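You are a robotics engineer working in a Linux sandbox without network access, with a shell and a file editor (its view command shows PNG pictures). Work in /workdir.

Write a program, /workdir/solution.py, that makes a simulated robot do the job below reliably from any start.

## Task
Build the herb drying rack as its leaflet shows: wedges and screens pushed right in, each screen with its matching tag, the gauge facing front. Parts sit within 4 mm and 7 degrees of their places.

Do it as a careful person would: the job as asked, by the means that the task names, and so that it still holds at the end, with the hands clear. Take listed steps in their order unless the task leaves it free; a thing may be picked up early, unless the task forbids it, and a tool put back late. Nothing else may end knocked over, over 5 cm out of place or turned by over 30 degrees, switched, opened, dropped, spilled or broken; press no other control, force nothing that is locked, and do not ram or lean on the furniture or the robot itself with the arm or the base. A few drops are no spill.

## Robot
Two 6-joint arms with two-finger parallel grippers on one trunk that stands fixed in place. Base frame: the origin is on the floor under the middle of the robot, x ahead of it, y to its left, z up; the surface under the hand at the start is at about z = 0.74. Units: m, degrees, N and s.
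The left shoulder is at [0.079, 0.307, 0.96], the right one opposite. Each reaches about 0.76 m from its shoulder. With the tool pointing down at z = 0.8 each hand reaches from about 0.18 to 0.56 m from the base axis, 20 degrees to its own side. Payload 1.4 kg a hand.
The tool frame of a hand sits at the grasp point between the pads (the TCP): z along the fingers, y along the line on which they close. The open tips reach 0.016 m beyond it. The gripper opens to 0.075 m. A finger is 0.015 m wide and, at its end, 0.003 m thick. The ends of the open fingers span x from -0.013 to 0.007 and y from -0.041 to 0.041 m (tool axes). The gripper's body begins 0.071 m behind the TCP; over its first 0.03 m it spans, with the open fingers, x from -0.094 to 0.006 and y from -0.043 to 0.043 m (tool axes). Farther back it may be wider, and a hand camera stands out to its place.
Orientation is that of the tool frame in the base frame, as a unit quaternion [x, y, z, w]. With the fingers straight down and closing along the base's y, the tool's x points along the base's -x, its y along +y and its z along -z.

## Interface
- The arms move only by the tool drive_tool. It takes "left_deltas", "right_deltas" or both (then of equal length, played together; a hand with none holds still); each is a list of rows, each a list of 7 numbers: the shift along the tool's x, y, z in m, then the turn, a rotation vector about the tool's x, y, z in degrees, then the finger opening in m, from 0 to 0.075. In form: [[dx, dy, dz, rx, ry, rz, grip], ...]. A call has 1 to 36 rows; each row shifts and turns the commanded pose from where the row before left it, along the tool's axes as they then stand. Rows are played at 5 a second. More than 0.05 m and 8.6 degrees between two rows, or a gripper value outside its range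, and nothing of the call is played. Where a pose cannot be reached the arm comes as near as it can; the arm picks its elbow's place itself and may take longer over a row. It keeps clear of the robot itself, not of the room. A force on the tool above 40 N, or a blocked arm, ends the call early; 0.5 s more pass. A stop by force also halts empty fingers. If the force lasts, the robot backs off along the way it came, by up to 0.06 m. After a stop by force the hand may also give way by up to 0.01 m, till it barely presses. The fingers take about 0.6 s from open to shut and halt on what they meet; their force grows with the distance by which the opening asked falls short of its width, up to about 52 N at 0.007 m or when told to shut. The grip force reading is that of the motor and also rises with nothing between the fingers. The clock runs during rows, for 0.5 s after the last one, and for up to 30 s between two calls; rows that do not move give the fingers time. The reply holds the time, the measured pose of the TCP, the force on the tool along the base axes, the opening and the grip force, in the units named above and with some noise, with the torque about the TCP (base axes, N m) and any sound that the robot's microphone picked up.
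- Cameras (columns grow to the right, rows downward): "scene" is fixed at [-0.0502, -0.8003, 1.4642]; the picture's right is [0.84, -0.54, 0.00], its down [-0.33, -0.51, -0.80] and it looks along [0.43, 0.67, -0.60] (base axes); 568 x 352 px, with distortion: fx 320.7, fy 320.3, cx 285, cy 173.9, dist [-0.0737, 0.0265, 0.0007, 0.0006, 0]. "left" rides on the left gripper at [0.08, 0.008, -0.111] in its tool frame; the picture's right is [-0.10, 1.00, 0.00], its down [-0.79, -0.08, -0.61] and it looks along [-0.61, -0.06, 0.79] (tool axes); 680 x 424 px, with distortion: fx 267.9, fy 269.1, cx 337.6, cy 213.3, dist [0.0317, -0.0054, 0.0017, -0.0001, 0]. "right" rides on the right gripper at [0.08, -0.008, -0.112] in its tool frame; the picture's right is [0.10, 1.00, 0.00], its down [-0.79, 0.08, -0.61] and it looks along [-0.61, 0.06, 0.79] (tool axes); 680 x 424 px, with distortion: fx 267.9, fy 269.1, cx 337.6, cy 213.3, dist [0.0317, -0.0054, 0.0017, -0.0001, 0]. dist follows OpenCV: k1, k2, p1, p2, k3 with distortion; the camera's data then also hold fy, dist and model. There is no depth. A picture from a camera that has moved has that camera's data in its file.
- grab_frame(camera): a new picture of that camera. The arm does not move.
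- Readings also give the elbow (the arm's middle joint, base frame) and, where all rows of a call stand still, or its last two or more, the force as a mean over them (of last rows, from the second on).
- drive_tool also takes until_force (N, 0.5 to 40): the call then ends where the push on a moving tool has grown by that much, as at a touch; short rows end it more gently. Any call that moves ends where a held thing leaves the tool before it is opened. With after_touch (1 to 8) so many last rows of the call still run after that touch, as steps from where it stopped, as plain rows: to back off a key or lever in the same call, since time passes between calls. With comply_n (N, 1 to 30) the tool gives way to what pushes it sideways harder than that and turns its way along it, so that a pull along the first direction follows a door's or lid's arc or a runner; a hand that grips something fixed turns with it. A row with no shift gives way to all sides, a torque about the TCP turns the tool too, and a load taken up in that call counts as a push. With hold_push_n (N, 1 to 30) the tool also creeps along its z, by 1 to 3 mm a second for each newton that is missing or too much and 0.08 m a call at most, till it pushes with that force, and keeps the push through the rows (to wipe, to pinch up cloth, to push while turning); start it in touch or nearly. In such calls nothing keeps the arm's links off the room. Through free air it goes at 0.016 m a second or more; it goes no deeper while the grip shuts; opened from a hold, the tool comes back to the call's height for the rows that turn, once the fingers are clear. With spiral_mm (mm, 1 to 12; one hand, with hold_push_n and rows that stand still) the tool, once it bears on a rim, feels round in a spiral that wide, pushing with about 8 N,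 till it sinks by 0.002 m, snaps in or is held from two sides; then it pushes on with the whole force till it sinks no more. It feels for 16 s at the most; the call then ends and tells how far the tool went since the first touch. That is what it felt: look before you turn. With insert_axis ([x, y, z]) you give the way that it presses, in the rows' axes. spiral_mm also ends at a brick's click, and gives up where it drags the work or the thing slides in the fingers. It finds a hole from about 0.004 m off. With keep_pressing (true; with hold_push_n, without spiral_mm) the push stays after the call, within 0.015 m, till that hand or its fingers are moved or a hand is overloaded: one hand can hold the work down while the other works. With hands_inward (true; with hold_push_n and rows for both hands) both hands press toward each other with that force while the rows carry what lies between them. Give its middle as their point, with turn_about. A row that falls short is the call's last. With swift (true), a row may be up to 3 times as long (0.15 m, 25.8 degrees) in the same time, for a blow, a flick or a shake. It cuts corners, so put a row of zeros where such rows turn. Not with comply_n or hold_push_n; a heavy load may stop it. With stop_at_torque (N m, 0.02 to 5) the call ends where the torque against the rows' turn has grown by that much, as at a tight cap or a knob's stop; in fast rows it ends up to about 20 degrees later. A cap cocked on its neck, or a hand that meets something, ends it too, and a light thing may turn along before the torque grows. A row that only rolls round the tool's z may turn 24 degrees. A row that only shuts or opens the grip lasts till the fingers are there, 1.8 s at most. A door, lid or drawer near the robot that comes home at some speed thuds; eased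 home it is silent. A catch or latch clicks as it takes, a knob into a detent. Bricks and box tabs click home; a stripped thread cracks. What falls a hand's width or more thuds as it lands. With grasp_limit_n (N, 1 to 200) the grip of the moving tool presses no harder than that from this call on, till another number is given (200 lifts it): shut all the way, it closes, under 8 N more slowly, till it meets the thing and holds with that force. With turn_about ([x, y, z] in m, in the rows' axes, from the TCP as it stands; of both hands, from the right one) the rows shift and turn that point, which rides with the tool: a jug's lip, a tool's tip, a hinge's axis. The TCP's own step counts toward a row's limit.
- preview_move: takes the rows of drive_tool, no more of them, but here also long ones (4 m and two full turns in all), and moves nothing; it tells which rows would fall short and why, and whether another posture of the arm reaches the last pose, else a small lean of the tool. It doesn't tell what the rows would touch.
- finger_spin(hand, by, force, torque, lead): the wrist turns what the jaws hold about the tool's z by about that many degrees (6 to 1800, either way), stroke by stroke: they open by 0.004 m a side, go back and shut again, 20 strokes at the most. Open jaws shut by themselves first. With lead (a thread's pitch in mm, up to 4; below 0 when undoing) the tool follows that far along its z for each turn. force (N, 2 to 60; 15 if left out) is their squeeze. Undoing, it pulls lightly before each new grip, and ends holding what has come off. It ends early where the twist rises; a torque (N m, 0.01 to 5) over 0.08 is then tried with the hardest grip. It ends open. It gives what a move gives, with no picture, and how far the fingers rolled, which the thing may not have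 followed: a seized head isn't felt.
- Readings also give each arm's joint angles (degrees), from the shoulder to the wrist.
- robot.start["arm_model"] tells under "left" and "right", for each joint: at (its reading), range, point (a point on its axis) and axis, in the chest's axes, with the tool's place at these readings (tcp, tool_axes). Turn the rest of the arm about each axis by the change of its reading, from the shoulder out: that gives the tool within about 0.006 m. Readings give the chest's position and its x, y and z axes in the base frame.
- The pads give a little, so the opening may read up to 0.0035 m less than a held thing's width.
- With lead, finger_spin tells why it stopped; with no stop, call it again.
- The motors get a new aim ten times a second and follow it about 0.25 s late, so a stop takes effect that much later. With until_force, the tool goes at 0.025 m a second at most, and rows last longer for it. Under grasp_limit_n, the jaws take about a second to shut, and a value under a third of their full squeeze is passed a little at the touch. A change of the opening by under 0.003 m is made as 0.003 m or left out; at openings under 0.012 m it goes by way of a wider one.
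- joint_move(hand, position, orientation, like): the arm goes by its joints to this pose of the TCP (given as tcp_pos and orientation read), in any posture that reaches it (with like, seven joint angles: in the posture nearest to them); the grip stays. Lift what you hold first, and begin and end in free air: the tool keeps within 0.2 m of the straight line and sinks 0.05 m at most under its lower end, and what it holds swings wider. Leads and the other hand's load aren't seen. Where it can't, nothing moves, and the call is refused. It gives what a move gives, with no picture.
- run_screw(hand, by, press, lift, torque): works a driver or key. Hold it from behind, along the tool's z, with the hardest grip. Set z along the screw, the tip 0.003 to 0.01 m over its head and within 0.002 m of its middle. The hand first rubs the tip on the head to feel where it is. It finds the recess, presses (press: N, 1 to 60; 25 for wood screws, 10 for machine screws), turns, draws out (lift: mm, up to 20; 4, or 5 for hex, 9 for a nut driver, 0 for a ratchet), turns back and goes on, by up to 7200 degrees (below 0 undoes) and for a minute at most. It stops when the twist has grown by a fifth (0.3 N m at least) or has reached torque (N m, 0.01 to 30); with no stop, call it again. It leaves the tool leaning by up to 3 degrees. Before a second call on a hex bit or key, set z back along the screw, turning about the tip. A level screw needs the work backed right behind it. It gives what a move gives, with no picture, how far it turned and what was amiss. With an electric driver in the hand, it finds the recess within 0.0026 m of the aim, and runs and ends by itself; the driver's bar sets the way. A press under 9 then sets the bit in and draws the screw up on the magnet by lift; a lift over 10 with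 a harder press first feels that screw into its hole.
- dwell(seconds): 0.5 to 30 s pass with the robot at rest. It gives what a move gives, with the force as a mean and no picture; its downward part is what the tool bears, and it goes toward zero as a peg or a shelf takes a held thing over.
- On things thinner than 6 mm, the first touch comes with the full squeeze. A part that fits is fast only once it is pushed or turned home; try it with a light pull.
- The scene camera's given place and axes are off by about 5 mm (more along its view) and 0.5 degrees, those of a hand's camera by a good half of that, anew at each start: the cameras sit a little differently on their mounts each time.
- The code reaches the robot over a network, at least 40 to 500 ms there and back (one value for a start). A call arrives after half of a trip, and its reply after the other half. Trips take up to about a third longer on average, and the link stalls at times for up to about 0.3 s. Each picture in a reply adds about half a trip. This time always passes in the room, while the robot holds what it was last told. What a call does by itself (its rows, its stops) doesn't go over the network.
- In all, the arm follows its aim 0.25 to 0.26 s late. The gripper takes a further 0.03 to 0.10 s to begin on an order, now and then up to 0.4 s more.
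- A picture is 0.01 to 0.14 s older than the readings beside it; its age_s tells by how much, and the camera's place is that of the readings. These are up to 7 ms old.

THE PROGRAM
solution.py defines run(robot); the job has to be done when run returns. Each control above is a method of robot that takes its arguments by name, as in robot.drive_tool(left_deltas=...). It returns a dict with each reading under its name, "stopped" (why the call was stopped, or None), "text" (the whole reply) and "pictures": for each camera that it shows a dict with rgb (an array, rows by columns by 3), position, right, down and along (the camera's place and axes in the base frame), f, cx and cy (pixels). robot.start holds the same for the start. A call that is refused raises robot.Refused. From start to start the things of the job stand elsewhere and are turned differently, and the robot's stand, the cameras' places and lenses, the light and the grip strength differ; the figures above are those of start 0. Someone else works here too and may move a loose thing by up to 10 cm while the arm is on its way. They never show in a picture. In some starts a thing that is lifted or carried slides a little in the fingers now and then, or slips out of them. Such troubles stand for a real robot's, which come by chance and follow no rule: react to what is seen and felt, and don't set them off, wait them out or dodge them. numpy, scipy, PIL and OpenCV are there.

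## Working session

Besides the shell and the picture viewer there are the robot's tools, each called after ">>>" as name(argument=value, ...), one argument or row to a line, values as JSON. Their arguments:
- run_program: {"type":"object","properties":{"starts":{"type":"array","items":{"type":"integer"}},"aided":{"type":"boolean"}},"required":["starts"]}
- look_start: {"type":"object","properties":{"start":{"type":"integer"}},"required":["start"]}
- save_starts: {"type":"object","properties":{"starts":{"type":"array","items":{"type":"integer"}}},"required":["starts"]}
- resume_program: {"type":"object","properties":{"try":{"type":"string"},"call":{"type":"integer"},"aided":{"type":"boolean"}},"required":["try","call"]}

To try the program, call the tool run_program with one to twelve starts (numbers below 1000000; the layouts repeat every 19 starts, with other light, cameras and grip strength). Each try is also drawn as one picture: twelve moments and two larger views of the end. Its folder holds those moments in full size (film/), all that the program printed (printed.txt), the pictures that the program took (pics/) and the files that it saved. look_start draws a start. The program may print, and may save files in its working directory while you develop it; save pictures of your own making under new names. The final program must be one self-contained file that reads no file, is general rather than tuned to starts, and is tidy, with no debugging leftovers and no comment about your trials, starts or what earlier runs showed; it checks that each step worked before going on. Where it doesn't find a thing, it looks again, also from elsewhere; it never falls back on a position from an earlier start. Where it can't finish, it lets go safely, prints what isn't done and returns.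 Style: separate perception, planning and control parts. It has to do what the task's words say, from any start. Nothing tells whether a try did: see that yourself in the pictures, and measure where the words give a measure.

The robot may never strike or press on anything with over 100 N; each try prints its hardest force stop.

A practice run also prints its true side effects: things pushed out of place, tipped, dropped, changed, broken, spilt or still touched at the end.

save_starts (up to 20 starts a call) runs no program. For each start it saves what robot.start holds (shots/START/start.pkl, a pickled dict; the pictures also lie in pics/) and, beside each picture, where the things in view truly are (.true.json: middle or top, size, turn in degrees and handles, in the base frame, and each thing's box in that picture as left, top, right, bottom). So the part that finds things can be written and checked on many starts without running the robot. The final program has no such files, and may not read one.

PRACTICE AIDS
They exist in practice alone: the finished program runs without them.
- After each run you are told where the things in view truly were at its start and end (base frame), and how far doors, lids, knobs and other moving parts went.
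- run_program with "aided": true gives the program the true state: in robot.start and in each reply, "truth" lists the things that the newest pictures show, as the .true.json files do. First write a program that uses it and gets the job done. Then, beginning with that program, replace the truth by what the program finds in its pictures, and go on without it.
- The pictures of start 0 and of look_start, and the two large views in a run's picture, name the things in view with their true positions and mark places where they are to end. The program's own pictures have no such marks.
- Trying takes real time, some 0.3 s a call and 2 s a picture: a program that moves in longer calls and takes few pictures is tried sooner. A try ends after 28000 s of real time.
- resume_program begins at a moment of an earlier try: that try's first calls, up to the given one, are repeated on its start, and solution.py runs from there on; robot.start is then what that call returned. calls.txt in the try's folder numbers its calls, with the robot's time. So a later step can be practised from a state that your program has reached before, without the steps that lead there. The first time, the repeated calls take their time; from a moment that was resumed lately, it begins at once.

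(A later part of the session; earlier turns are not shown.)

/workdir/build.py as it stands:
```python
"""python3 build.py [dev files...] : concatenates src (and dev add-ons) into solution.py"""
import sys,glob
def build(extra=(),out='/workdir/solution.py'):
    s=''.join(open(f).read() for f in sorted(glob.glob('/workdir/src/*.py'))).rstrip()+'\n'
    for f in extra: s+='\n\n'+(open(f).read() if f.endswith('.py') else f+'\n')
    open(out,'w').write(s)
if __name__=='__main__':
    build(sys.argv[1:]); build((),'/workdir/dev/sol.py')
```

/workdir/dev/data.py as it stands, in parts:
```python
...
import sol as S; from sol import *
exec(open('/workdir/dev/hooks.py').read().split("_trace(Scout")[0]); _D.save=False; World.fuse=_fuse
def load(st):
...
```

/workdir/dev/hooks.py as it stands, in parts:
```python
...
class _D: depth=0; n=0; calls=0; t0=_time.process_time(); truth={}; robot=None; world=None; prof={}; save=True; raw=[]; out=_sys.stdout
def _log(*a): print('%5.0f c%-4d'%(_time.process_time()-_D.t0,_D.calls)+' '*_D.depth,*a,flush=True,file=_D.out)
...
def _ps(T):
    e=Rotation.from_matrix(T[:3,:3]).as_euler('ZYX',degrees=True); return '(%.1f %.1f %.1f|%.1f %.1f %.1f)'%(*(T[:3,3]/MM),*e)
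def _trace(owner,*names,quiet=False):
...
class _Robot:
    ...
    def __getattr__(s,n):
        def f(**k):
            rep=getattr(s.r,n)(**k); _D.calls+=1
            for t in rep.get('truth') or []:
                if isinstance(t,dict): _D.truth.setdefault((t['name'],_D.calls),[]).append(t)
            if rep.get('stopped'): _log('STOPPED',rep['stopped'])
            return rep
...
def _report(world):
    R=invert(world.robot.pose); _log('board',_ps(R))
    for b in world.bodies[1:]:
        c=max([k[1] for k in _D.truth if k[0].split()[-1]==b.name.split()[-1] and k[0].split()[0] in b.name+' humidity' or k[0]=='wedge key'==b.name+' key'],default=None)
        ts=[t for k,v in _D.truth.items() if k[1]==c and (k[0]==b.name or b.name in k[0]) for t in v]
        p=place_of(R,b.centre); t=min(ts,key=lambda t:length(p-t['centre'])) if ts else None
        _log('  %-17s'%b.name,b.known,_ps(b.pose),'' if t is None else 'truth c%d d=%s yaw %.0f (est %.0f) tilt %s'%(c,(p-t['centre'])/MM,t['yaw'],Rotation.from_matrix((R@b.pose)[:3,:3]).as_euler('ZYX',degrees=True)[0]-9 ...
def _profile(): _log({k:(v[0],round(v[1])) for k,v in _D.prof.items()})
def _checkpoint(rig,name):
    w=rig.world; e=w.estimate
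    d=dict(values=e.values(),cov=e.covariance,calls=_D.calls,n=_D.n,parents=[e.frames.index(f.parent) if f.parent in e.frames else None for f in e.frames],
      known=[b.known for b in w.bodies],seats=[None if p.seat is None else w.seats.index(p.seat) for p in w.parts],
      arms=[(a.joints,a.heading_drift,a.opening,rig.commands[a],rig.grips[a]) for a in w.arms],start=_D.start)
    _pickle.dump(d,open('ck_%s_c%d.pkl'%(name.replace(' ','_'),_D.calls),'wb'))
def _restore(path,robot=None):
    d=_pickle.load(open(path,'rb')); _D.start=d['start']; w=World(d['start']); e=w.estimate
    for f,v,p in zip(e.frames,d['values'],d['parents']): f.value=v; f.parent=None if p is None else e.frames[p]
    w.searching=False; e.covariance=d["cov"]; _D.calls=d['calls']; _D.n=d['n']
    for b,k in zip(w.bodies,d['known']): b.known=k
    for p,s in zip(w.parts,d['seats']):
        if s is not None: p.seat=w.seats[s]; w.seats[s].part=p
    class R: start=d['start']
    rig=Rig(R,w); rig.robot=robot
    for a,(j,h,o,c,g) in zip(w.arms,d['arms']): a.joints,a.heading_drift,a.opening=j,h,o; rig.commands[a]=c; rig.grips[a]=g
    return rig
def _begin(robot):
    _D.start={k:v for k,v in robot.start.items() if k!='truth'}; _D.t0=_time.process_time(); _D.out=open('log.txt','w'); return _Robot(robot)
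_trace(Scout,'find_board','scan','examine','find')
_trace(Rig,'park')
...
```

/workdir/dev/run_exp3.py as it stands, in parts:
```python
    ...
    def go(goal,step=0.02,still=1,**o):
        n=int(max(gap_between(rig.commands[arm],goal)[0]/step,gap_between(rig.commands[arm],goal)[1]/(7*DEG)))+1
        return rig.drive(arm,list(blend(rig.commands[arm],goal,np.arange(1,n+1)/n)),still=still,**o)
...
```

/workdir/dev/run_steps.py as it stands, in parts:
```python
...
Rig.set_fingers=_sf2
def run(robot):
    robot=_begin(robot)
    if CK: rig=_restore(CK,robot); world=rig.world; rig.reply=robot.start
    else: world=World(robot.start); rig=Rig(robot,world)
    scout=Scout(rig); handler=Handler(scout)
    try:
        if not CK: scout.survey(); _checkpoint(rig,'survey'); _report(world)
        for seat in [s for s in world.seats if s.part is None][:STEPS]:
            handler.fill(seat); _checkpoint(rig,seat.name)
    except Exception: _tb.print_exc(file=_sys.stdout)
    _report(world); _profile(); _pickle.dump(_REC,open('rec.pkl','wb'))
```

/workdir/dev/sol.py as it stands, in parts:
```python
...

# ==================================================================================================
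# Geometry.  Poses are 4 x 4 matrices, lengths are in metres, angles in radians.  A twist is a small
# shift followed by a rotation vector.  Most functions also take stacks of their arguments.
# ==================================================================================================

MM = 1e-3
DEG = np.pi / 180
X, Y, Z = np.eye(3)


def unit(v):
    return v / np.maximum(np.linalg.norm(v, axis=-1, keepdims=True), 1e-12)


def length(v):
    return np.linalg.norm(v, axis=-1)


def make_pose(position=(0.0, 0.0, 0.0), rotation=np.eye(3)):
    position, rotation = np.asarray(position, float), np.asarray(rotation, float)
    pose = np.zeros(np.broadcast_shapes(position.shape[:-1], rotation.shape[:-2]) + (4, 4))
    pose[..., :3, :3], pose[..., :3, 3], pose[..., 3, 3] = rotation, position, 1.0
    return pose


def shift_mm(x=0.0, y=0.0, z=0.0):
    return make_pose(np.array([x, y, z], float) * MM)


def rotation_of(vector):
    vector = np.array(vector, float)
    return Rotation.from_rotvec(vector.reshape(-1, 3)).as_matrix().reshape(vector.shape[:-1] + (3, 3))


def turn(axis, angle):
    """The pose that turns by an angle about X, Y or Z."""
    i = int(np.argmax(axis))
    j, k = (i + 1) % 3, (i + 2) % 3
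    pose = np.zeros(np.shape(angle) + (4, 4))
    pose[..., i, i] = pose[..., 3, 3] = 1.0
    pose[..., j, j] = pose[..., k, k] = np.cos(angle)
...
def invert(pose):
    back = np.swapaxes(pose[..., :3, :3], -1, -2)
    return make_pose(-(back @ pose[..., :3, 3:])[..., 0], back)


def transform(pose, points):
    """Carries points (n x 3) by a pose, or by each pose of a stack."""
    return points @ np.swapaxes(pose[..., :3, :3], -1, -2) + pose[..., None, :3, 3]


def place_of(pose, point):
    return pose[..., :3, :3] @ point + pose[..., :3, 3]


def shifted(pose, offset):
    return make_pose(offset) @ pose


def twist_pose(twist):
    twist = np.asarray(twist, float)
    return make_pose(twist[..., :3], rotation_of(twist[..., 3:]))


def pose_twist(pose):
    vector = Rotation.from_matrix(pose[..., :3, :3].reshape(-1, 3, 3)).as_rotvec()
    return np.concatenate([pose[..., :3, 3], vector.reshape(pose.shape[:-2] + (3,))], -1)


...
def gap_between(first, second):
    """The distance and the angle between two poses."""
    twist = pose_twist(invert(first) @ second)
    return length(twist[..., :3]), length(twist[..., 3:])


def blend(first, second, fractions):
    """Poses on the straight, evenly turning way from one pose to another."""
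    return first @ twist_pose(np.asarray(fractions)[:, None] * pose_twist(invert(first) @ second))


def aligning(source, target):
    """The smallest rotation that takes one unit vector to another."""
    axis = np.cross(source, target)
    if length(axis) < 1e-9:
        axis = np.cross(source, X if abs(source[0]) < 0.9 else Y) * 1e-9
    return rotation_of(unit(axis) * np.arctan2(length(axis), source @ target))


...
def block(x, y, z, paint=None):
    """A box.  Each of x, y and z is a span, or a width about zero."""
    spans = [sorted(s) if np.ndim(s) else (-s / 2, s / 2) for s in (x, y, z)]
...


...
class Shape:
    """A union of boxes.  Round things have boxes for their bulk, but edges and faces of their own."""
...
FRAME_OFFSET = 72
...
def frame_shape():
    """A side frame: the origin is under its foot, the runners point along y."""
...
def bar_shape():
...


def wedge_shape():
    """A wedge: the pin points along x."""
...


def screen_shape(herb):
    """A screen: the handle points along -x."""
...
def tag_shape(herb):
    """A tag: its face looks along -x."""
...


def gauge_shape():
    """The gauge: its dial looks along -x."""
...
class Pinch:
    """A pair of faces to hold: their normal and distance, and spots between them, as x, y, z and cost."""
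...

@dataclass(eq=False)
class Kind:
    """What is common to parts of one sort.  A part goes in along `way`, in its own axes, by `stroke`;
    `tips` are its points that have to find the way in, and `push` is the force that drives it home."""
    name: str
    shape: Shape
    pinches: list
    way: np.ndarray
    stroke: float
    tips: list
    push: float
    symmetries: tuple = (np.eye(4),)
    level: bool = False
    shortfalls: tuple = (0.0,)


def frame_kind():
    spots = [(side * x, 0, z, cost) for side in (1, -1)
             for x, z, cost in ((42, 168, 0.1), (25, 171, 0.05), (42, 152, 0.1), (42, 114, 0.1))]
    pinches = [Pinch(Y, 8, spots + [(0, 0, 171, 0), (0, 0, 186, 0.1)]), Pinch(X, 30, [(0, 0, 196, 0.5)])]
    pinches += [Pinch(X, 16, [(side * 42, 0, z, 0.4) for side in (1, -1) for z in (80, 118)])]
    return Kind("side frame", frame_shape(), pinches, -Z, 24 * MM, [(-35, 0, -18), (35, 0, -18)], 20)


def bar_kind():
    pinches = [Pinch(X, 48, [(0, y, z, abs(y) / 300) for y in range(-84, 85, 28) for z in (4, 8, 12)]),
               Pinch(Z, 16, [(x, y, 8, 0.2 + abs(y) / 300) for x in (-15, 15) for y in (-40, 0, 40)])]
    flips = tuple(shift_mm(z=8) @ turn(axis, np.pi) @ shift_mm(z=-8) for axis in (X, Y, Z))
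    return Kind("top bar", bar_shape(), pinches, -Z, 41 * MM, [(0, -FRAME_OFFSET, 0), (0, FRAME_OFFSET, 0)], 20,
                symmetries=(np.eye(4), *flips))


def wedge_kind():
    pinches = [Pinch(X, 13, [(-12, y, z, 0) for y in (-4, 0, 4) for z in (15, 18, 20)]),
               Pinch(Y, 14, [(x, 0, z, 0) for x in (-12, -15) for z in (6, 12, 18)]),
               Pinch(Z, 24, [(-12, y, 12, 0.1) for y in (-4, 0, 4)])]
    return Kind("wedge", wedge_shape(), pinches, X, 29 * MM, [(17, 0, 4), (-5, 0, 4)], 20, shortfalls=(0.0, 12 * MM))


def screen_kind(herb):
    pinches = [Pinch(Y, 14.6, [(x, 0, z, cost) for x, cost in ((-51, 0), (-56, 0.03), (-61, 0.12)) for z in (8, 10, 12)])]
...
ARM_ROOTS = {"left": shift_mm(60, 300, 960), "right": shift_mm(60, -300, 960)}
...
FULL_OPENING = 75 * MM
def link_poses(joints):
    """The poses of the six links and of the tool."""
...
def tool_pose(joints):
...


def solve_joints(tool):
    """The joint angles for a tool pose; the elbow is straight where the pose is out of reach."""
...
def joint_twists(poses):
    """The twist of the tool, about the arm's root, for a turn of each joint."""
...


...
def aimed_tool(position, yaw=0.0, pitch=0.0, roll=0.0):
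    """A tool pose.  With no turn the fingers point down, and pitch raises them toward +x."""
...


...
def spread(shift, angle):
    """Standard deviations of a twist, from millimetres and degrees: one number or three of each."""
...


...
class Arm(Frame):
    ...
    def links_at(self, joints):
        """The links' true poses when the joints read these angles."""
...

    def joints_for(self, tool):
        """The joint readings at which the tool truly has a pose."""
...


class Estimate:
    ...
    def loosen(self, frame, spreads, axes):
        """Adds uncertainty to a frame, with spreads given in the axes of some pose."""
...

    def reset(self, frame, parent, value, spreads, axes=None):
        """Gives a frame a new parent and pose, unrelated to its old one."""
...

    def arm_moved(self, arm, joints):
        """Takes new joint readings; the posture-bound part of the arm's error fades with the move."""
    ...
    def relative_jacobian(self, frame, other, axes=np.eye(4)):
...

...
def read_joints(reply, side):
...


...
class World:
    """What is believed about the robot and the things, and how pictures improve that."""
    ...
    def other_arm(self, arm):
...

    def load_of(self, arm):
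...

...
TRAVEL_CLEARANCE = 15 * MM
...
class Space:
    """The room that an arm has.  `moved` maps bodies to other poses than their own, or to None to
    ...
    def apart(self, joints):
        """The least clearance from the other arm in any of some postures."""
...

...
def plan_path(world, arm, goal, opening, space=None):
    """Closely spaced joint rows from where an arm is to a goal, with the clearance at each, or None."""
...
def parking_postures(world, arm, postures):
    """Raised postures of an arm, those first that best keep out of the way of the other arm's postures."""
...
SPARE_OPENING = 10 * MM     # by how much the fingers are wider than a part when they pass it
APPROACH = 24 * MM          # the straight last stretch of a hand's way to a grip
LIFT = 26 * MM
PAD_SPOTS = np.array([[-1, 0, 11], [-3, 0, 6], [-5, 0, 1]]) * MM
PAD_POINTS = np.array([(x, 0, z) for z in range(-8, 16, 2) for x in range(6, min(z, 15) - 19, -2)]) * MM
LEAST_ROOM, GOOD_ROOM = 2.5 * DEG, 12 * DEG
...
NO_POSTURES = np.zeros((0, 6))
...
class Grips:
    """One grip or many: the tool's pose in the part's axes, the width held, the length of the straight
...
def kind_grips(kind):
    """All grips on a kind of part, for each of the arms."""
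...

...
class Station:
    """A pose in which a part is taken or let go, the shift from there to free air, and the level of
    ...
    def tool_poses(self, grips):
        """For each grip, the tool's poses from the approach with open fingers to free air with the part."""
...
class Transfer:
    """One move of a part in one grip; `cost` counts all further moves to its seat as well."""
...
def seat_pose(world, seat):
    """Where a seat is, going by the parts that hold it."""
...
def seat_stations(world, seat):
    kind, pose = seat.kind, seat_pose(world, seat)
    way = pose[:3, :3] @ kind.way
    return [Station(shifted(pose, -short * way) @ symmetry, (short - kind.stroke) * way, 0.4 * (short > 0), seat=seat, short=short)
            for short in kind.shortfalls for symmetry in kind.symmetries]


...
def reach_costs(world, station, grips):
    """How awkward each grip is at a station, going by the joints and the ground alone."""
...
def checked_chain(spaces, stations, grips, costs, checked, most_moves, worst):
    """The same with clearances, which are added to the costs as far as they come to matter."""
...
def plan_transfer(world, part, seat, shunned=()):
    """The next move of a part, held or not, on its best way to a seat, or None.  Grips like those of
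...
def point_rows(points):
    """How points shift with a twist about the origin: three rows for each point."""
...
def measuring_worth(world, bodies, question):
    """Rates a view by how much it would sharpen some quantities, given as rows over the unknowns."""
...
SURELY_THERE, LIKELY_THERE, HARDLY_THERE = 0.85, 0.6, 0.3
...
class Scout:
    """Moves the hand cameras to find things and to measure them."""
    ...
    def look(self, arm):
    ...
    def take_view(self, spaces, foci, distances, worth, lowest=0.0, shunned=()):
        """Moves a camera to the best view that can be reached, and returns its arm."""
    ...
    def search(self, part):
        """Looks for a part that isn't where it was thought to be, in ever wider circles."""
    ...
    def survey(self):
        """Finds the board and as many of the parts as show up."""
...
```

```bash
cd /workdir
python3 - <<'E'
import re
p='/workdir/src/60_control.py'
open(p,'w').write('''# ==================================================================================================
# Control.  The joints act like springs between their commands and their angles, so a load is carried
# and a push is made by commanding the joints ahead of where they are meant to be.
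# ==================================================================================================

JOINT_STIFFNESS = np.array([80, 80, 80, 10, 10, 10])        # newton metres for each radian
LARGEST_TRIM = np.array([0.8, 0.8, 0.8, 2, 2, 2]) * DEG
SERVO_GAIN = 0.7
ROWS_PER_CALL = 36
FASTEST_ROW = 35 * MM
FASTEST_LOADED_ROW = 20 * MM
LARGEST_ROW_TURN = 7 * DEG


class Setback(Exception):
    """A step did not go as planned; it may be tried again."""


def commanded_pose(arm, joints):
    """The pose, in the robot's frame, that is read at these joint angles."""
    return ARM_ROOTS[arm.side] @ tool_pose(joints)


def pushing_lead(arm, joints, point, force):
    """How far commands must be ahead for a point in the tool's axes to push with a force in the board's."""
    links, force = link_poses(joints), force @ arm.parent.pose[:3, :3]
    moment = np.cross(place_of(links[..., 6, :, :], point), force)
    twists = joint_twists(links)
    return (twists[..., :3] @ force + (twists[..., 3:] @ moment[..., None])[..., 0]) / JOINT_STIFFNESS


def paced(poses, gaps, fastest):
    """The indices that thin closely spaced poses to rows, which are the shorter the less clearance there is."""
    shifts, angles = gap_between(poses[:-1], poses[1:])
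    travelled = np.cumsum(shifts + 0.1 * angles)
    near = np.array([gaps[max(0, i - 8):i + 10].min() for i in range(len(shifts))])
    steps = np.clip(np.minimum(0.8 * near, 6 * MM + 0.6 * np.minimum(travelled, travelled[-1] - travelled)), 4 * MM, fastest)
    indices, filled = [], 0.0
    for index, share in enumerate(np.maximum((shifts + 0.1 * angles) / steps, angles / LARGEST_ROW_TURN)):
        if filled + share > 1 and filled > 0:
            indices.append(index)
            filled = 0.0
        filled += share
    return [*indices, len(poses) - 1]


class Orders:
    """What an arm was last told: the joint angles that it is meant to have, by how much its commands
    are ahead of them, the share of that which makes up for friction, and the opening."""

    def __init__(self, joints):
        self.opening = FULL_OPENING
        self.restart(joints)

    def restart(self, joints):
        self.aim, self.lead, self.trim = joints, np.zeros(6), np.zeros(6)


class Rig:
    """The robot's controls, kept in step with the estimate."""

    def __init__(self, robot, world):
        self.robot, self.world = robot, world
        self.orders = {arm: Orders(arm.joints) for arm in world.arms}

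    def _take(self, reply):
        for arm in self.world.arms:
            if arm.side + "_tcp_pos" in reply:
                self.world.estimate.arm_moved(arm, read_joints(reply, arm.side))
                arm.opening = max(reply[arm.side + "_grip_width"], 0.0)

    def drive(self, arm, aims, leads, still=0, **options):
        """Plays rows of joint angles and leads, followed by some rows that stand still."""
        orders = self.orders[arm]
        poses = [commanded_pose(arm, orders.aim + orders.lead)]
        for pose in commanded_pose(arm, aims + leads):
            shift, angle = gap_between(poses[-1], pose)
            count = 1 + int(max(shift / FASTEST_ROW, angle / LARGEST_ROW_TURN) / 1.15)
            poses.extend(blend(poses[-1], pose, np.arange(1, count + 1) / count))
        poses = np.array(poses + poses[-1:] * still)
        twists = pose_twist(invert(poses[:-1]) @ poses[1:]) / (1, 1, 1, DEG, DEG, DEG)
        rows = [[*twist, orders.opening] for twist in twists.round(6).tolist()]
        for first in range(0, len(rows), ROWS_PER_CALL):
            reply = self.robot.drive_tool(**{arm.side + "_deltas": rows[first:first + ROWS_PER_CALL]}, **options)
            self._take(reply)
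            if reply["stopped"]:
                orders.restart(arm.joints)
                raise Setback(f"the {arm.side} arm was stopped: {reply['stopped']}")
        orders.aim, orders.lead = aims[-1], leads[-1]

    def set_fingers(self, arm, opening, **options):
        orders, opening = self.orders[arm], float(np.clip(opening, 0, FULL_OPENING))
        if abs(opening - orders.opening) > 0.5 * MM:
            orders.opening = opening
            self.drive(arm, orders.aim[None], orders.lead[None], 2, **options)

    def carrying_lead(self, arm, joints):
        part = self.world.load_of(arm)
        if part is None:
            return np.zeros_like(joints)
        return pushing_lead(arm, joints, place_of(part.value, part.shape.mass_centre), part.kind.weight * Z)

    def follow(self, arm, tools, push=None, still=0):
        """Takes the tool through true poses, one for each row.  A push, given as a point in the tool's
        axes and a force, builds up on the way."""
        orders, aims = self.orders[arm], arm.joints_for(tools)
        lead = orders.trim + self.carrying_lead(arm, aims[-1]) + (pushing_lead(arm, aims[-1], *push) if push else 0)
        self.drive(arm, aims, np.linspace(orders.lead, lead, len(aims) + 1)[1:], still)

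    def glide(self, arm, tool, push=None, step=4 * MM, rows=1, still=0):
        """Moves the tool straight to a true pose, in at least some number of rows."""
        start = arm.links_at(self.orders[arm].aim)[6]
        shift, angle = gap_between(start, tool)
        count = max(rows, 1 + int(max(shift / step, angle / (LARGEST_ROW_TURN / 2))))
        self.follow(arm, blend(start, tool, np.arange(1, count + 1) / count), push, still)

    def settle(self, arm, tool, points, tolerance, tries=6):
        """Goes to a pose, and trims the commands till points that ride with the tool are near their places."""
        orders = self.orders[arm]
        self.glide(arm, tool)
        for _ in range(tries):
            if length(transform(arm.pose, points) - transform(tool, points)).max() < tolerance:
                break
            orders.trim = np.clip(orders.trim + SERVO_GAIN * (orders.aim - arm.joints), -LARGEST_TRIM, LARGEST_TRIM)
            self.glide(arm, tool)

    def stir(self, arm, tool, push, radius):
        """Keeps up a push while the tool circles across it, ever wider and then back to the middle."""
        radii = radius * np.interp(np.arange(36), (0, 29, 35), (0.2, 1, 0))
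        angles = np.arange(36) * 40 * DEG + self.world.rng.uniform(0, 2 * np.pi)
        offsets = np.column_stack([np.cos(angles), np.sin(angles), 0 * angles]) @ aligning(Z, unit(push[1])).T
        self.follow(arm, shifted(tool, radii[:, None] * offsets), push)

    def relax(self, arm):
        """Takes the commands back to where the joints are, so that the hand stays put when it lets go."""
        orders = self.orders[arm]
        orders.trim = np.zeros(6)
        self.drive(arm, np.linspace(orders.aim, arm.joints, 4)[1:], np.linspace(orders.lead, orders.trim, 4)[1:])

    def try_travel(self, arm, goal):
        """Goes to a posture if there is a free way to it as things stand."""
        path = plan_path(self.world, arm, goal, arm.opening)
        if path is not None:
            fastest = FASTEST_LOADED_ROW if self.world.load_of(arm) else FASTEST_ROW
            aims = path[0][paced(tool_pose(path[0]), path[1], fastest)]
            self.orders[arm].trim = np.zeros(6)
            self.drive(arm, aims, self.carrying_lead(arm, aims), 1)
        return path is not None

    def park(self, arm, postures):
        """Takes an arm out of the way of some postures of the other one."""
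        postures = np.vstack([postures, self.world.other_arm(arm).joints])
        if not any(self.try_travel(arm, goal) for goal in parking_postures(self.world, arm, postures)[:4]):
            raise Setback(f"the {arm.side} arm can't make way")

    def rise(self, arm):
        if arm.pose[2, 3] < 100 * MM:
            self.park(arm, NO_POSTURES)

    def travel(self, arm, goal, later=()):
        """Goes to a posture; the other arm makes way for it, and for postures to be taken later."""
        postures, other = np.vstack([goal, *later]), self.world.other_arm(arm)
        crowded = Space(self.world, arm).apart(postures) < TRAVEL_CLEARANCE
        if crowded or not self.try_travel(arm, goal):
            self.park(other, postures)
            if not self.try_travel(arm, goal):
                raise Setback(f"there is no free way for the {arm.side} arm")

    def picture(self, arm):
        return self.world.picture(arm, self.robot.grab_frame(camera=arm.side)["pictures"][arm.side]["rgb"])


''')

p='/workdir/src/25_parts.py'
s=open(p).read()
a=s.index('@dataclass(eq=False)\nclass Kind'); b=s.index('@dataclass(eq=False)\nclass Seat')
s=s[:a]+'''@dataclass(eq=False)
class Kind:
    """What is common to parts of one sort."""
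    name: str
    shape: Shape
    pinches: list
    weight: float = 0.0                 # newtons
    way: np.ndarray = None              # in which it goes in, in its own axes
    depth: float = 0.0                  # from the mouth of its seat to the end
    tips: list = None                   # its points that have to find the way in
    rise: float = 0.0                   # by how much it is carried above its seat on the way in
    shortfalls: tuple = (0.0,)          # how far from the end it may be let go, to be pushed home later
    symmetries: tuple = (np.eye(4),)
    level: bool = False                 # whether it has to stay the right way up
    clamp: object = None                # what the fingers close on to squeeze it home


def frame_kind():
    spots = [(side * x, 0, z, cost) for side in (1, -1)
             for x, z, cost in ((42, 168, 0.1), (25, 171, 0.05), (42, 152, 0.1), (42, 114, 0.1))]
    pinches = [Pinch(Y, 8, spots + [(0, 0, 171, 0), (0, 0, 186, 0.1)]), Pinch(X, 30, [(0, 0, 196, 0.5)])]
    pinches += [Pinch(X, 16, [(side * 42, 0, z, 0.4) for side in (1, -1) for z in (80, 118)])]
    return Kind("side frame", frame_shape(), pinches, 0.8, -Z, 18 * MM, [(-35, 0, -18), (35, 0, -18)])


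def bar_kind():
    pinches = [Pinch(X, 48, [(0, y, z, abs(y) / 300) for y in range(-84, 85, 28) for z in (4, 8, 12)]),
               Pinch(Z, 16, [(x, y, 8, 0.2 + abs(y) / 300) for x in (-15, 15) for y in (-40, 0, 40)])]
    return Kind("top bar", bar_shape(), pinches, 0.8, -Z, 35 * MM, [(0, -FRAME_OFFSET, 0), (0, FRAME_OFFSET, 0)],
                symmetries=(np.eye(4), turn(Z, np.pi)))


def wedge_kind():
    pinches = [Pinch(X, 13, [(-12, y, z, 0) for y in (-4, 0, 4) for z in (15, 18, 20)]),
               Pinch(Y, 14, [(x, 0, z, 0) for x in (-12, -15) for z in (6, 12, 18)]),
               Pinch(Z, 24, [(-12, y, 12, 0.1) for y in (-4, 0, 4)])]
    head_and_tenon = Shape([block((-32, 4), 14, (9, 19)), block((-18, 19), 8, (0, 8.5))])
    clamp = Kind("wedge and tenon", head_and_tenon, [Pinch(X, 36, [(-14, y, z, 0) for y in (-3, 0, 3) for z in (14, 16, 18)])])
    return Kind("wedge", wedge_shape(), pinches, 0.05, X, 24 * MM, [(17, 0, 4), (-5, 0, 4)], 1.2 * MM, (0.0, 12 * MM), clamp=clamp)


def screen_kind(herb):
    pinches = [Pinch(Y, 14.6, [(x, 0, z, cost) for x, cost in ((-51, 0), (-56, 0.03), (-61, 0.12)) for z in (8, 10, 12)])]
    return Kind(herb + " screen", screen_shape(herb), pinches, 0.6, X, 101 * MM, [(67, -66, 0), (67, 66, 0)], 4 * MM,
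                (0.0, 25 * MM), level=True)


def tag_kind(herb):
    pinches = [Pinch(Y, 36, [(0, 0, 20, 0), (0, 0, 23, 0.05)]),
               Pinch(X, 4, [(0, y, 21, abs(y) / 200) for y in (-11, 0, 11)])]
    return Kind(herb + " tag", tag_shape(herb), pinches, 0.03, -Z, 12 * MM, [(0, -6, 0), (0, 6, 0)])


def gauge_kind():
    pinches = [Pinch(Y, 44, [(0, 0, 40, 0)]), Pinch(X, 14, [(0, 0, 40, 0), (0, 0, 52, 0.05), (0, 12, 44, 0.1), (0, -12, 44, 0.1)])]
    return Kind("gauge", gauge_shape(), pinches, 0.4, -Z, 13 * MM, [(0, -5, 0), (0, 5, 0)])


'''+s[b:]
open(p,'w').write(s)

p='/workdir/src/52_grips.py'
s=open(p).read()
s=s.replace('''LIFT = 26 * MM
''','''LIFT = 26 * MM
HOVER = 7 * MM              # how far from the mouth of its seat a part is brought
''')
s=s.replace('''    return [Station(shifted(pose, -short * way) @ symmetry, (short - kind.stroke) * way, 0.4 * (short > 0), seat=seat, short=short)
            for short in kind.shortfalls for symmetry in kind.symmetries]''','''    return [Station(shifted(pose, -short * way) @ symmetry, (short - kind.depth - HOVER) * way + kind.rise * Z,
                    0.4 * (short > 0), seat=seat, short=short)
            for short in kind.shortfalls for symmetry in kind.symmetries]''')
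s=s.rstrip()+'''


def plan_in_place(world, part, kind, stations):
    """The best grip, among those on a kind, for a part that stays in its seat: it is taken at the first
    station and let go at the second.  Returns a transfer, or None."""
    grips, spaces = kind_grips(kind), [Space(world, arm, {part: None}, NO_POSTURES) for arm in world.arms]
    costs = np.array([reach_costs(world, station, grips) for station in stations])
    chain, cost = checked_chain(spaces, stations, grips, costs, np.zeros(costs.shape, bool), 1, np.inf)
    return Transfer(world.arms[grips.arm[chain[0][2]]], grips[chain[0][2]], *stations, cost) if chain else None


def plan_push(world, part):
    """How a part that sticks out of its seat is pushed home, or None."""
    home, kind = seat_pose(world, part.seat), part.kind
    if kind.clamp:
        return plan_in_place(world, part, kind.clamp, [Station(home, 0 * Z), Station(home, 0 * Z, seat=part.seat)])
    return plan_in_place(world, part, kind, [Station(part.pose, 0 * Z), Station(home, (part.pose - home)[:3, 3], seat=part.seat)])


class Course:
    """The straight way of a held part to a station at its seat, by the estimate as it stands.
    Distances are counted back from the station."""

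    def __init__(self, world, part, station):
        self.world, self.part, self.seat, kind = world, part, station.seat, part.kind
        self.holders = [holder.part for holder in self.seat.holders] or [world.base]
        self.symmetry = min(kind.symmetries, key=lambda s: gap_between(seat_pose(world, self.seat) @ s, station.pose)[1])
        self.short, self.mouth = station.short, kind.depth - station.short
        self.tips = np.array(kind.tips) * MM

    @property
    def way(self):
        return seat_pose(self.world, self.seat)[:3, :3] @ self.part.kind.way

    def pose(self, distance):
        kind = self.part.kind
        offset = kind.rise * np.clip(2 * distance / self.mouth, 0, 1) * Z - (distance + self.short) * kind.way
        return seat_pose(self.world, self.seat) @ make_pose(offset) @ self.symmetry

    def tool(self, distance):
        return self.pose(distance) @ invert(self.part.value)

    def held_tips(self):
        return transform(self.part.value, self.tips)

    def push(self, force):
        return self.held_tips().mean(0), force * self.way

    def remaining(self):
        """How far the hindmost tip still has to go."""
        return ((transform(self.pose(0), self.tips) - transform(self.part.pose, self.tips)) @ self.way).max()


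'''
open(p,'w').write(s)

open('/workdir/src/74_handle.py','w').write('''# ==================================================================================================
# Task: taking, carrying and fitting parts
# ==================================================================================================

FINGERTIPS = np.array([[0, 0, 10]]) * MM
PAD = make_pose(PAD_SPOTS[1])
FRESH_GRIP = spread((1.5, 0.5, 1.5), (0.5, 2.5, 0.5))
CREEP = spread((0.7, 0.1, 0.7), (0.2, 1.5, 0.2))
SLIDE = spread((5, 0.3, 5), (0.5, 12, 0.5))
NUDGED = spread((1.2, 1.2, 0.2), (0.2, 0.2, 1.5))
PLAY = spread(0.3, 0.2)
LET_GO = spread(1.2, 1.5)
SEEKING_FORCE, SEATING_FORCE = 0.8, 3.0     # newtons
ENTERED = 3 * MM                            # a part that is this far past the mouth has found its way in
AT_THE_END = 1.5 * MM


class Handler:
    """Moves single parts."""

    def __init__(self, scout):
        self.scout, self.rig, self.world = scout, scout.rig, scout.world

    def sees(self, arm, part):
        picture = self.scout.look(arm)
        return picture.matched and picture.fits[part].score > LIKELY_THERE

    def reach(self, part, transfer):
        """Brings the open fingers round a part."""
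        arm, rig, opening = transfer.arm, self.rig, transfer.grip.width + SPARE_OPENING
        postures, in_part = arm.joints_for(transfer.source.tool_poses(transfer.grip)), invert(part.pose) @ transfer.source.pose
        rig.set_fingers(arm, min(rig.orders[arm].opening, opening))
        rig.travel(arm, postures[0], postures)
        rig.set_fingers(arm, opening)
        self.world.estimate.loosen(part, NUDGED, make_pose(part.centre))
        if not self.sees(arm, part):
            raise Setback(f"the {part.name} isn't where it was")
        rig.settle(arm, part.pose @ in_part @ transfer.grip.tool, FINGERTIPS, 1 * MM)

    def take(self, part, transfer):
        arm, grip, rig = transfer.arm, transfer.grip, self.rig
        self.reach(part, transfer)
        rig.set_fingers(arm, 0.0)
        if not -4 * MM < arm.opening - grip.width < 2 * MM:
            raise Setback(f"the fingers did not close on the {part.name}")
        error = pose_twist(invert(arm.pose @ PAD) @ part.pose @ grip.tool @ PAD) * (1, 0, 1, 0, 1, 0)
        self.world.estimate.reset(part, arm, PAD @ twist_pose(error) @ invert(grip.tool @ PAD), FRESH_GRIP, arm.pose @ PAD)
        part.grip = grip
        rig.settle(arm, shifted(arm.pose, transfer.source.out), FINGERTIPS, 4 * MM)
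        self.check_grip(part)

    def check_grip(self, part):
        """Measures how a part sits in the fingers, in which it may have slid."""
        arm = part.parent
        for spreads in (CREEP, SLIDE):
            self.world.estimate.loosen(part, spreads, arm.pose @ PAD)
            if self.sees(arm, part):
                return
        raise Setback(f"the {part.name} isn't seen in the hand")

    def carry(self, part, station):
        """Brings a held part to the free end of a station; returns the postures to be taken there."""
        arm = part.parent
        postures = arm.joints_for(station.tool_poses(replace(part.grip, tool=invert(part.value))))
        self.rig.travel(arm, postures[-1], postures)
        return postures

    def observe(self, course, postures):
        """Has the free hand's camera look at a part's tips and at what they go into."""
        world, part = self.world, course.part
        other, tips = world.other_arm(part.parent), transform(part.pose, course.tips)
        for holder in course.holders:
            world.estimate.loosen(holder, PLAY, holder.pose)
        question = np.vstack([point_rows(tips) @ world.estimate.relative_jacobian(part, holder) for holder in course.holders])
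        worth = measuring_worth(world, {part, *course.holders, world.base}, question)
        self.scout.take_view({other: Space(world, other, other_joints=postures)}, tips.mean(0), (0.13, 0.22), worth)
        self.scout.look(other)

    def seek(self, course, aside):
        """Tries to get a part's tips into the mouth of its seat, aiming a little aside."""
        arm, rig, push = course.part.parent, self.rig, course.push(SEEKING_FORCE)
        aside = aside - (aside @ course.way) * course.way
        rig.settle(arm, shifted(course.tool(course.mouth + 2 * MM), aside), course.held_tips(), 0.6 * MM)
        inside = shifted(course.tool(course.mouth - ENTERED), aside)
        rig.glide(arm, inside, push, rows=6)
        for radius in (2.5 * MM, 5 * MM):
            if course.remaining() > course.mouth - ENTERED:
                rig.stir(arm, inside, push, radius)
        return course.remaining() < course.mouth - ENTERED

    def enter(self, course, postures):
        part = course.part
        for doubt in np.array([0, 0.5, 1, 1.5]) * MM:
            self.check_grip(part)
            self.observe(course, postures)
            if self.seek(course, self.world.rng.normal(0, doubt, 3)):
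                return
            self.rig.settle(part.parent, course.tool(course.mouth + HOVER), course.held_tips(), 3 * MM)
        raise Setback(f"the {part.name} does not go in")

    def advance(self, course):
        """Takes a part that has entered to the end of its course."""
        arm, rig, force = course.part.parent, self.rig, SEEKING_FORCE
        for _ in range(16):
            before = course.remaining()
            distance = max(before - 25 * MM, 0.0)
            rig.glide(arm, course.tool(distance), course.push(force), step=3 * MM, rows=3)
            if course.remaining() > distance + max(AT_THE_END, (before - distance) / 2):
                force = min(force + 1, SEATING_FORCE)
                rig.stir(arm, course.tool(max(course.remaining() - 5 * MM, 0.0)), course.push(force), 3 * MM)
            if course.remaining() < AT_THE_END:
                if not course.short:
                    rig.glide(arm, course.tool(0.0), course.push(SEATING_FORCE), rows=4)
                return
        raise Setback(f"the {course.part.name} is stuck on its way in")

    def release(self, part, parent):
        arm, rig = part.parent, self.rig
        rig.relax(arm)
        value = part.pose if parent is None else invert(parent.pose) @ part.pose
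        self.world.estimate.reset(part, parent, value, LET_GO, make_pose(part.centre))
        self.withdraw(arm, arm.opening + SPARE_OPENING, part.grip.approach)

    def withdraw(self, arm, opening, distance):
        self.rig.set_fingers(arm, opening)
        self.rig.glide(arm, arm.pose @ make_pose(-distance * Z))

    def leave_in_seat(self, course):
        part, arm = course.part, course.part.parent
        self.release(part, course.holders[0])
        part.value = part.value @ invert(course.symmetry)
        part.seat, course.seat.part = course.seat, part
        self.scout.look(arm)

    def insert(self, part, station):
        postures = self.carry(part, station)
        course = Course(self.world, part, station)
        self.enter(course, postures)
        self.advance(course)
        self.leave_in_seat(course)

    def push_home(self, part, transfer):
        self.take(part, transfer)
        course = Course(self.world, part, transfer.target)
        self.advance(course)
        self.leave_in_seat(course)

    def squeeze_home(self, part, transfer):
        """Closes the fingers on a wedge's head and the tenon that it goes through."""
        arm, rig = transfer.arm, self.rig
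        self.reach(part, transfer)
        rig.set_fingers(arm, 0.0)
        rig.relax(arm)
        short = arm.opening - 21 * MM
        self.world.estimate.reset(part, part.parent, invert(part.parent.pose) @ seat_pose(self.world, part.seat), LET_GO)
        self.withdraw(arm, transfer.grip.width, transfer.grip.approach)
        self.scout.look(arm)

    def set_down(self, part, station):
        arm, rig = part.parent, self.rig
        self.carry(part, station)
        self.check_grip(part)
        corners = transform(part.value, part.shape.corners)
        rig.settle(arm, shifted(station.pose, 3 * MM * Z) @ invert(part.value), corners, 1 * MM)
        rig.glide(arm, station.pose @ invert(part.value), (corners.mean(0), -SEEKING_FORCE * Z), rows=4)
        self.release(part, None)
        self.scout.look(arm)

    def fill(self, seat):
        world = self.world
        loose = [part for part in world.parts if part.kind is seat.kind and part.seat is None]
        for part in loose:
            if not part.known:
                self.scout.search(part)
        plans = [(plan_transfer(world, part, seat), part) for part in loose]
        transfer, part = min(plans, key=lambda plan: plan[0].cost if plan[0] else np.inf)
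        while seat.part is None:
            if transfer is None:
                raise Setback(f"no way was found to bring the {part.name} to its seat")
            self.take(part, transfer)
            if transfer.target.seat:
                self.insert(part, transfer.target)
            else:
                self.set_down(part, transfer.target)
                transfer = plan_transfer(world, part, seat)
        if transfer.target.short or part.kind.clamp:
            (self.squeeze_home if part.kind.clamp else self.push_home)(part, plan_push(world, part))
''')

p='/workdir/dev/hooks.py'
s=open(p).read()
s=s.replace("rig.commands[a],rig.grips[a]) for a in w.arms],start=_D.start)","vars(rig.orders[a]),None) for a in w.arms],start=_D.start,grips=[None if p.grip is None else vars(p.grip) for p in w.parts])")
s=s.replace("a.joints,a.heading_drift,a.opening=j,h,o; rig.commands[a]=c; rig.grips[a]=g","""
        a.joints,a.heading_drift,a.opening=j,h,o
        if g is None: vars(rig.orders[a]).update(c)
        else: rig.orders[a].restart(solve_joints(invert(ARM_ROOTS[a.side])@c)); rig.orders[a].opening=g
    for p,g in zip(w.parts,d.get('grips',[])): p.grip=g and Grips(**g)""").replace(": \n        a.joints",":\n        a.joints")
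s=s.replace("if rep.get('stopped'): _log('STOPPED',rep['stopped'])","""_D.reply=rep
            if rep.get('stopped'): _log('STOPPED',rep['stopped'])
            for l in rep['text'].split('\\n') if n=='drive_tool' else ():
                if not l.startswith(('left','right','chest','time','truth','stopped')): _log('TEXT',l[:200])""")
open(p,'w').write(s)

open('/workdir/dev/traces.py','w').write('''_trace(Handler,'take','check_grip','observe','insert','release','set_down','fill','push_home','squeeze_home','seek','advance')
_trace(Scout,'search')
def _ts(t): return None if t is None else '%s%d c%.2f %s > %s short %d'%(t.arm.side[0],t.grip.width/MM,t.cost,_ps(t.source.pose@t.grip.tool@turn(Y,np.pi)),_ps(t.target.pose@t.grip.tool@turn(Y,np.pi)),t.target.short/MM)
def _after(owner,name,note):
    f=getattr(owner,name) if owner else globals()[name]
    def g(*a,**k):
        r=f(*a,**k); note(r,*a,**k); return r
    setattr(owner,name,g) if owner else globals().__setitem__(name,g)
_after(None,'plan_transfer',lambda t,w,p,*a:_log('plan',p.name,_ts(t)))
_after(None,'plan_push',lambda t,w,p,*a:_log('plan push',p.name,_ts(t)))
_after(Rig,'set_fingers',lambda r,s,arm,o,**k:o==0 and _log('  width %.1f force %.0f'%(arm.opening/MM,_D.reply[arm.side+'_finger_force'])))
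_D.course=None
_after(Course,'__init__',lambda r,c,*a:setattr(_D,'course',c))
def _state(what):
    def f(r,rig,arm,*a,**k):
        c=_D.course; o=rig.orders[arm]; e=(tool_pose(arm.joints)-tool_pose(o.aim))[:3,3]/MM
        s='' if c is None or c.part.parent is not arm else 'rem %.1f/%.0f side %s'%(c.remaining()/MM,c.mouth/MM,(transform(c.part.pose,c.tips)-transform(c.pose(c.remaining()),c.tips)).ravel()/MM)
        if s or what=='settle' or rig.world.load_of(arm): _log(' ',what,'err',e,'trim',o.trim/DEG,'f',_D.reply[arm.side+'_force'],s)
    return f
_after(Rig,'stir',_state('stir')); _after(Rig,'relax',_state('relax')); _after(Rig,'try_travel',_state('travel'))
_settle=Rig.settle; _D.settling=False
def _settle2(*a,**k):
    _D.settling=True
    try: _settle(*a,**k)
    finally: _D.settling=False
    _state('settle')(None,*a)
Rig.settle=_settle2
_after(Rig,'glide',lambda r,*a,**k:_D.settling or _state('glide')(r,*a))
def _off(r,h,c): _log('SEATED',c.seat.name,'off',_ps(invert(seat_pose(h.world,c.seat))@c.part.pose))
_after(Handler,'leave_in_seat',_off)
_after(Handler,'squeeze_home',lambda r,h,p,t:_log('SQUEEZED off',_ps(invert(seat_pose(h.world,p.seat))@p.pose)))
''')
open('/workdir/dev/run_steps.py','w').write('''def run(robot):
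    robot=_begin(robot)
    if CK: rig=_restore(CK,robot); world=rig.world
    else: world=World(robot.start); rig=Rig(robot,world)
    scout=Scout(rig); handler=Handler(scout)
    try:
        if not CK: scout.survey(); _checkpoint(rig,'survey'); _report(world)
        for seat in [s for s in world.seats if s.part is None][:STEPS]:
            handler.fill(seat); _checkpoint(rig,seat.name)
    except Exception: _tb.print_exc(file=_sys.stdout)
    _report(world); _profile()
''')
E
sed -n '/^def _restore/,/^def _begin/p' dev/hooks.py; python3 build.py dev/hooks.py dev/traces.py dev/run_steps.py "CK='/workdir/runs/011_start0/ck_survey_c40.pkl';STEPS=5"; cd dev; export OMP_NUM_THREADS=1 OPENBLAS_NUM_THREADS=1; python3 -c "
from sol import *
w=wedge_kind(); g=kind_grips(w.clamp); print(len(g), g.cost.min(), g.approach.max())"
```

```text
def _restore(path,robot=None):
    d=_pickle.load(open(path,'rb')); _D.start=d['start']; w=World(d['start']); e=w.estimate
    for f,v,p in zip(e.frames,d['values'],d['parents']): f.value=v; f.parent=None if p is None else e.frames[p]
    w.searching=False; e.covariance=d["cov"]; _D.calls=d['calls']; _D.n=d['n']
    for b,k in zip(w.bodies,d['known']): b.known=k
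    for p,s in zip(w.parts,d['seats']):
        if s is not None: p.seat=w.seats[s]; w.seats[s].part=p
    class R: start=d['start']
    rig=Rig(R,w); rig.robot=robot
    for a,(j,h,o,c,g) in zip(w.arms,d['arms']):
        a.joints,a.heading_drift,a.opening=j,h,o
        if g is None: vars(rig.orders[a]).update(c)
        else: rig.orders[a].restart(solve_joints(invert(ARM_ROOTS[a.side])@c)); rig.orders[a].opening=g
    for p,g in zip(w.parts,d.get('grips',[])): p.grip=g and Grips(**g)
    return rig
def _begin(robot):
604 0.42400000000000004 0.039
```

```bash
cd /workdir && cat > dev/run_exp4.py <<'E'
def run(robot):
    world=World(robot.start); rig=Rig(robot,world); arm=world.arms[0]
    np.set_printoptions(precision=2,suppress=True,linewidth=220)
    def brief(r): print([l[:300] for l in r['text'].split('\n') if not l.startswith(('right','chest','truth','left_f','left_m','left_g','left_e'))])
    def tour():
        for p in ((0.3,0.3,1.05),(0.3,0.55,1.05),(0.4,0.2,1.05),(0.3,0.3,1.05)):
            q=solve_joints(invert(ARM_ROOTS['left'])@aimed_tool(p,0,30*DEG)); rig.drive(arm,np.linspace(rig.orders[arm].aim,q,12)[1:],np.zeros((11,6)),1)
            C=commanded_pose(arm,q); M=commanded_pose(arm,arm.joints); print((M-C)[:3,3]/MM,Rotation.from_matrix(M[:3,:3]@C[:3,:3].T).as_rotvec()/DEG)
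    brief(robot.preview_move(left_deltas=[[0,0,0,0,0,0,0.075]]))
    tour()
    C=commanded_pose(arm,rig.orders[arm].aim)
    brief(robot.joint_move(hand='left',position=C[:3,3].tolist(),orientation=Rotation.from_matrix(C[:3,:3]).as_quat().tolist()))
    tour()
E
python3 build.py dev/run_exp4.py
```

```text
(no output)
```

>>> run_program(
  starts=[0],
  aided=true,
)

```text
start 0: the program crashed; ended at 6 s after 3 calls; force stops 0; side effects: none; picture: runs/014_start0/film.png
truly, at the start (base frame, m): side frame middle [0.575, 0.26, 0.872], turned -95.0 degrees; side frame middle [0.57, 0.208, 0.872], turned 85.0 degrees; top bar middle [0.474, -0.455, 0.76], turned -5.0 degrees; wedge key middle [0.4, -0.573, 0.752], turned 117.0 degrees; wedge key middle [0.257, -0.479, 0.764], turned 27.0 degrees; humidity gauge middle [0.498, -0.523, 0.788], turned -95.0 degrees; nettle screen middle [0.357, -0.32, 0.76], turned -95.0 degrees; nettle tag middle [0.366, 0.22, 0.771], turned -95.0 degrees; calendula screen middle [0.551, 0.075, 0.76], turned -95.0 degrees; calendula tag middle [0.371, 0.282, 0.771], turned -95.0 degrees; lavender screen middle [0.392, 0.089, 0.76], turned -95.0 degrees; lavender tag middle [0.435, 0.214, 0.771], turned -95.0 degrees; chamomile screen middle [0.516, -0.334, 0.76], turned -95.0 degrees; chamomile tag middle [0.441, 0.276, 0.771], turned -95.0 degrees; teal work board middle [0.452, -0.122, 0.757], turned -95.0 degrees; rack base middle [0.527, -0.129, 0.765], turned -95.0 degrees
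truly, at the end (base frame, m): side frame middle [0.575, 0.26, 0.872], turned -95.0 degrees; side frame middle [0.57, 0.208, 0.872], turned 85.0 degrees; top bar middle [0.474, -0.455, 0.76], turned -5.0 degrees; wedge key middle [0.4, -0.573, 0.752], turned 117.0 degrees; wedge key middle [0.257, -0.479, 0.764], turned 27.0 degrees; humidity gauge middle [0.498, -0.523, 0.788], turned -95.0 degrees; nettle screen middle [0.357, -0.32, 0.76], turned -95.0 degrees; nettle tag middle [0.366, 0.22, 0.771], turned -95.0 degrees; calendula screen middle [0.551, 0.075, 0.76], turned -95.0 degrees; calendula tag middle [0.371, 0.282, 0.771], turned -95.0 degrees; lavender screen middle [0.392, 0.089, 0.76], turned -95.0 degrees; lavender tag middle [0.435, 0.214, 0.771], turned -95.0 degrees; chamomile screen middle [0.516, -0.334, 0.76], turned -95.0 degrees; chamomile tag middle [0.441, 0.276, 0.771], turned -95.0 degrees; teal work board middle [0.452, -0.122, 0.757], turned -95.0 degrees; rack base middle [0.527, -0.129, 0.765], turned -95.0 degrees
['every row is in reach']
[0.2 0.7 0.6] [-0.22  0.2  -0.06]
Traceback (most recent call last):
  File "solution.py", line 2560, in run
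    tour()
    ~~~~^^
  File "solution.py", line 2557, in tour
    q=solve_joints(invert(ARM_ROOTS['left'])@aimed_tool(p,0,30*DEG)); rig.drive(arm,np.linspace(rig.orders[arm].aim,q,12)[1:],np.zeros((11,6)),1)
                                                                      ~~~~~~~~~^^^^^^^^^^^^^^^^^^^^^^^^^^^^^^^^^^^^^^^^^^^^^^^^^^^^^^^^^^^^^^^^^^
  File "solution.py", line 2150, in drive
    raise Setback(f"the {arm.side} arm was stopped: {reply['stopped']}")
<run_path>.Setback: the left arm was stopped: stopped in row 9 (left hand): the arm was blocked (forearm on something outside); the commanded pose is now the measured one
```

```bash
cd /workdir && python3 build.py dev/hooks.py dev/traces.py dev/run_steps.py "CK='/workdir/runs/011_start0/ck_survey_c40.pkl';STEPS=5"
```

```text
(no output)
```

>>> resume_program(
  try="011_start0",
  call=40,
  aided=true,
)

```text
start 0: the program ran to its end; ended at 353 s after 85 calls; force stops 0; side effects: dr bar is still touched; picture: runs/015_start0/film.png
truly, at the start (base frame, m): side frame middle [0.575, 0.26, 0.872], turned -95.0 degrees; side frame middle [0.57, 0.208, 0.872], turned 85.0 degrees; top bar middle [0.474, -0.455, 0.76], turned -5.0 degrees; wedge key middle [0.4, -0.573, 0.752], turned 117.0 degrees; wedge key middle [0.257, -0.479, 0.764], turned 27.0 degrees; humidity gauge middle [0.498, -0.523, 0.788], turned -95.0 degrees; nettle screen middle [0.357, -0.32, 0.76], turned -95.0 degrees; nettle tag middle [0.366, 0.22, 0.771], turned -95.0 degrees; calendula screen middle [0.551, 0.075, 0.76], turned -95.0 degrees; calendula tag middle [0.371, 0.282, 0.771], turned -95.0 degrees; lavender screen middle [0.392, 0.089, 0.76], turned -95.0 degrees; lavender tag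 middle [0.435, 0.214, 0.771], turned -95.0 degrees; chamomile screen middle [0.516, -0.334, 0.76], turned -95.0 degrees; chamomile tag middle [0.441, 0.276, 0.771], turned -95.0 degrees; teal work board middle [0.452, -0.122, 0.757], turned -95.0 degrees; rack base middle [0.527, -0.129, 0.765], turned -95.0 degrees
truly, at the end (base frame, m): side frame middle [0.532, -0.059, 0.876], turned -95.0 degrees; side frame middle [0.52, -0.198, 0.876], turned 85.0 degrees; top bar middle [0.282, -0.519, 0.872], turned 156.0 degrees; wedge key middle [0.4, -0.573, 0.752], turned 117.0 degrees; wedge key middle [0.257, -0.479, 0.764], turned 27.0 degrees; humidity gauge middle [0.498, -0.523, 0.788], turned -95.0 degrees; nettle screen middle [0.357, -0.32, 0.76], turned -95.0 degrees; calendula screen middle [0.551, 0.075, 0.76], turned -95.0 degrees; lavender screen middle [0.392, 0.089, 0.76], turned -95.0 degrees; chamomile screen middle [0.516, -0.334, 0.76], turned -95.0 degrees; plantain salve tin middle [0.323, -0.744, 0.749], turned -95.0 degrees; wrapped soap middle [0.48, -0.788, 0.749], turned -11.0 degrees
Traceback (most recent call last):
  File "solution.py", line 2689, in run
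    handler.fill(seat); _checkpoint(rig,seat.name)
    ~~~~~~~~~~~~^^^^^^
  File "solution.py", line 2573, in g
    r=_f(*a,**k)
  File "solution.py", line 2543, in fill
    self.insert(part, transfer.target)
    ~~~~~~~~~~~^^^^^^^^^^^^^^^^^^^^^^^
  File "solution.py", line 2573, in g
    r=_f(*a,**k)
  File "solution.py", line 2497, in insert
    postures = self.carry(part, station)
  File "solution.py", line 2426, in carry
    self.rig.travel(arm, postures[-1], postures)
    ~~~~~~~~~~~~~~~^^^^^^^^^^^^^^^^^^^^^^^^^^^^^
  File "solution.py", line 2229, in travel
    raise Setback(f"there is no free way for the {arm.side} arm")
<run_path>.Setback: there is no free way for the right arm
```

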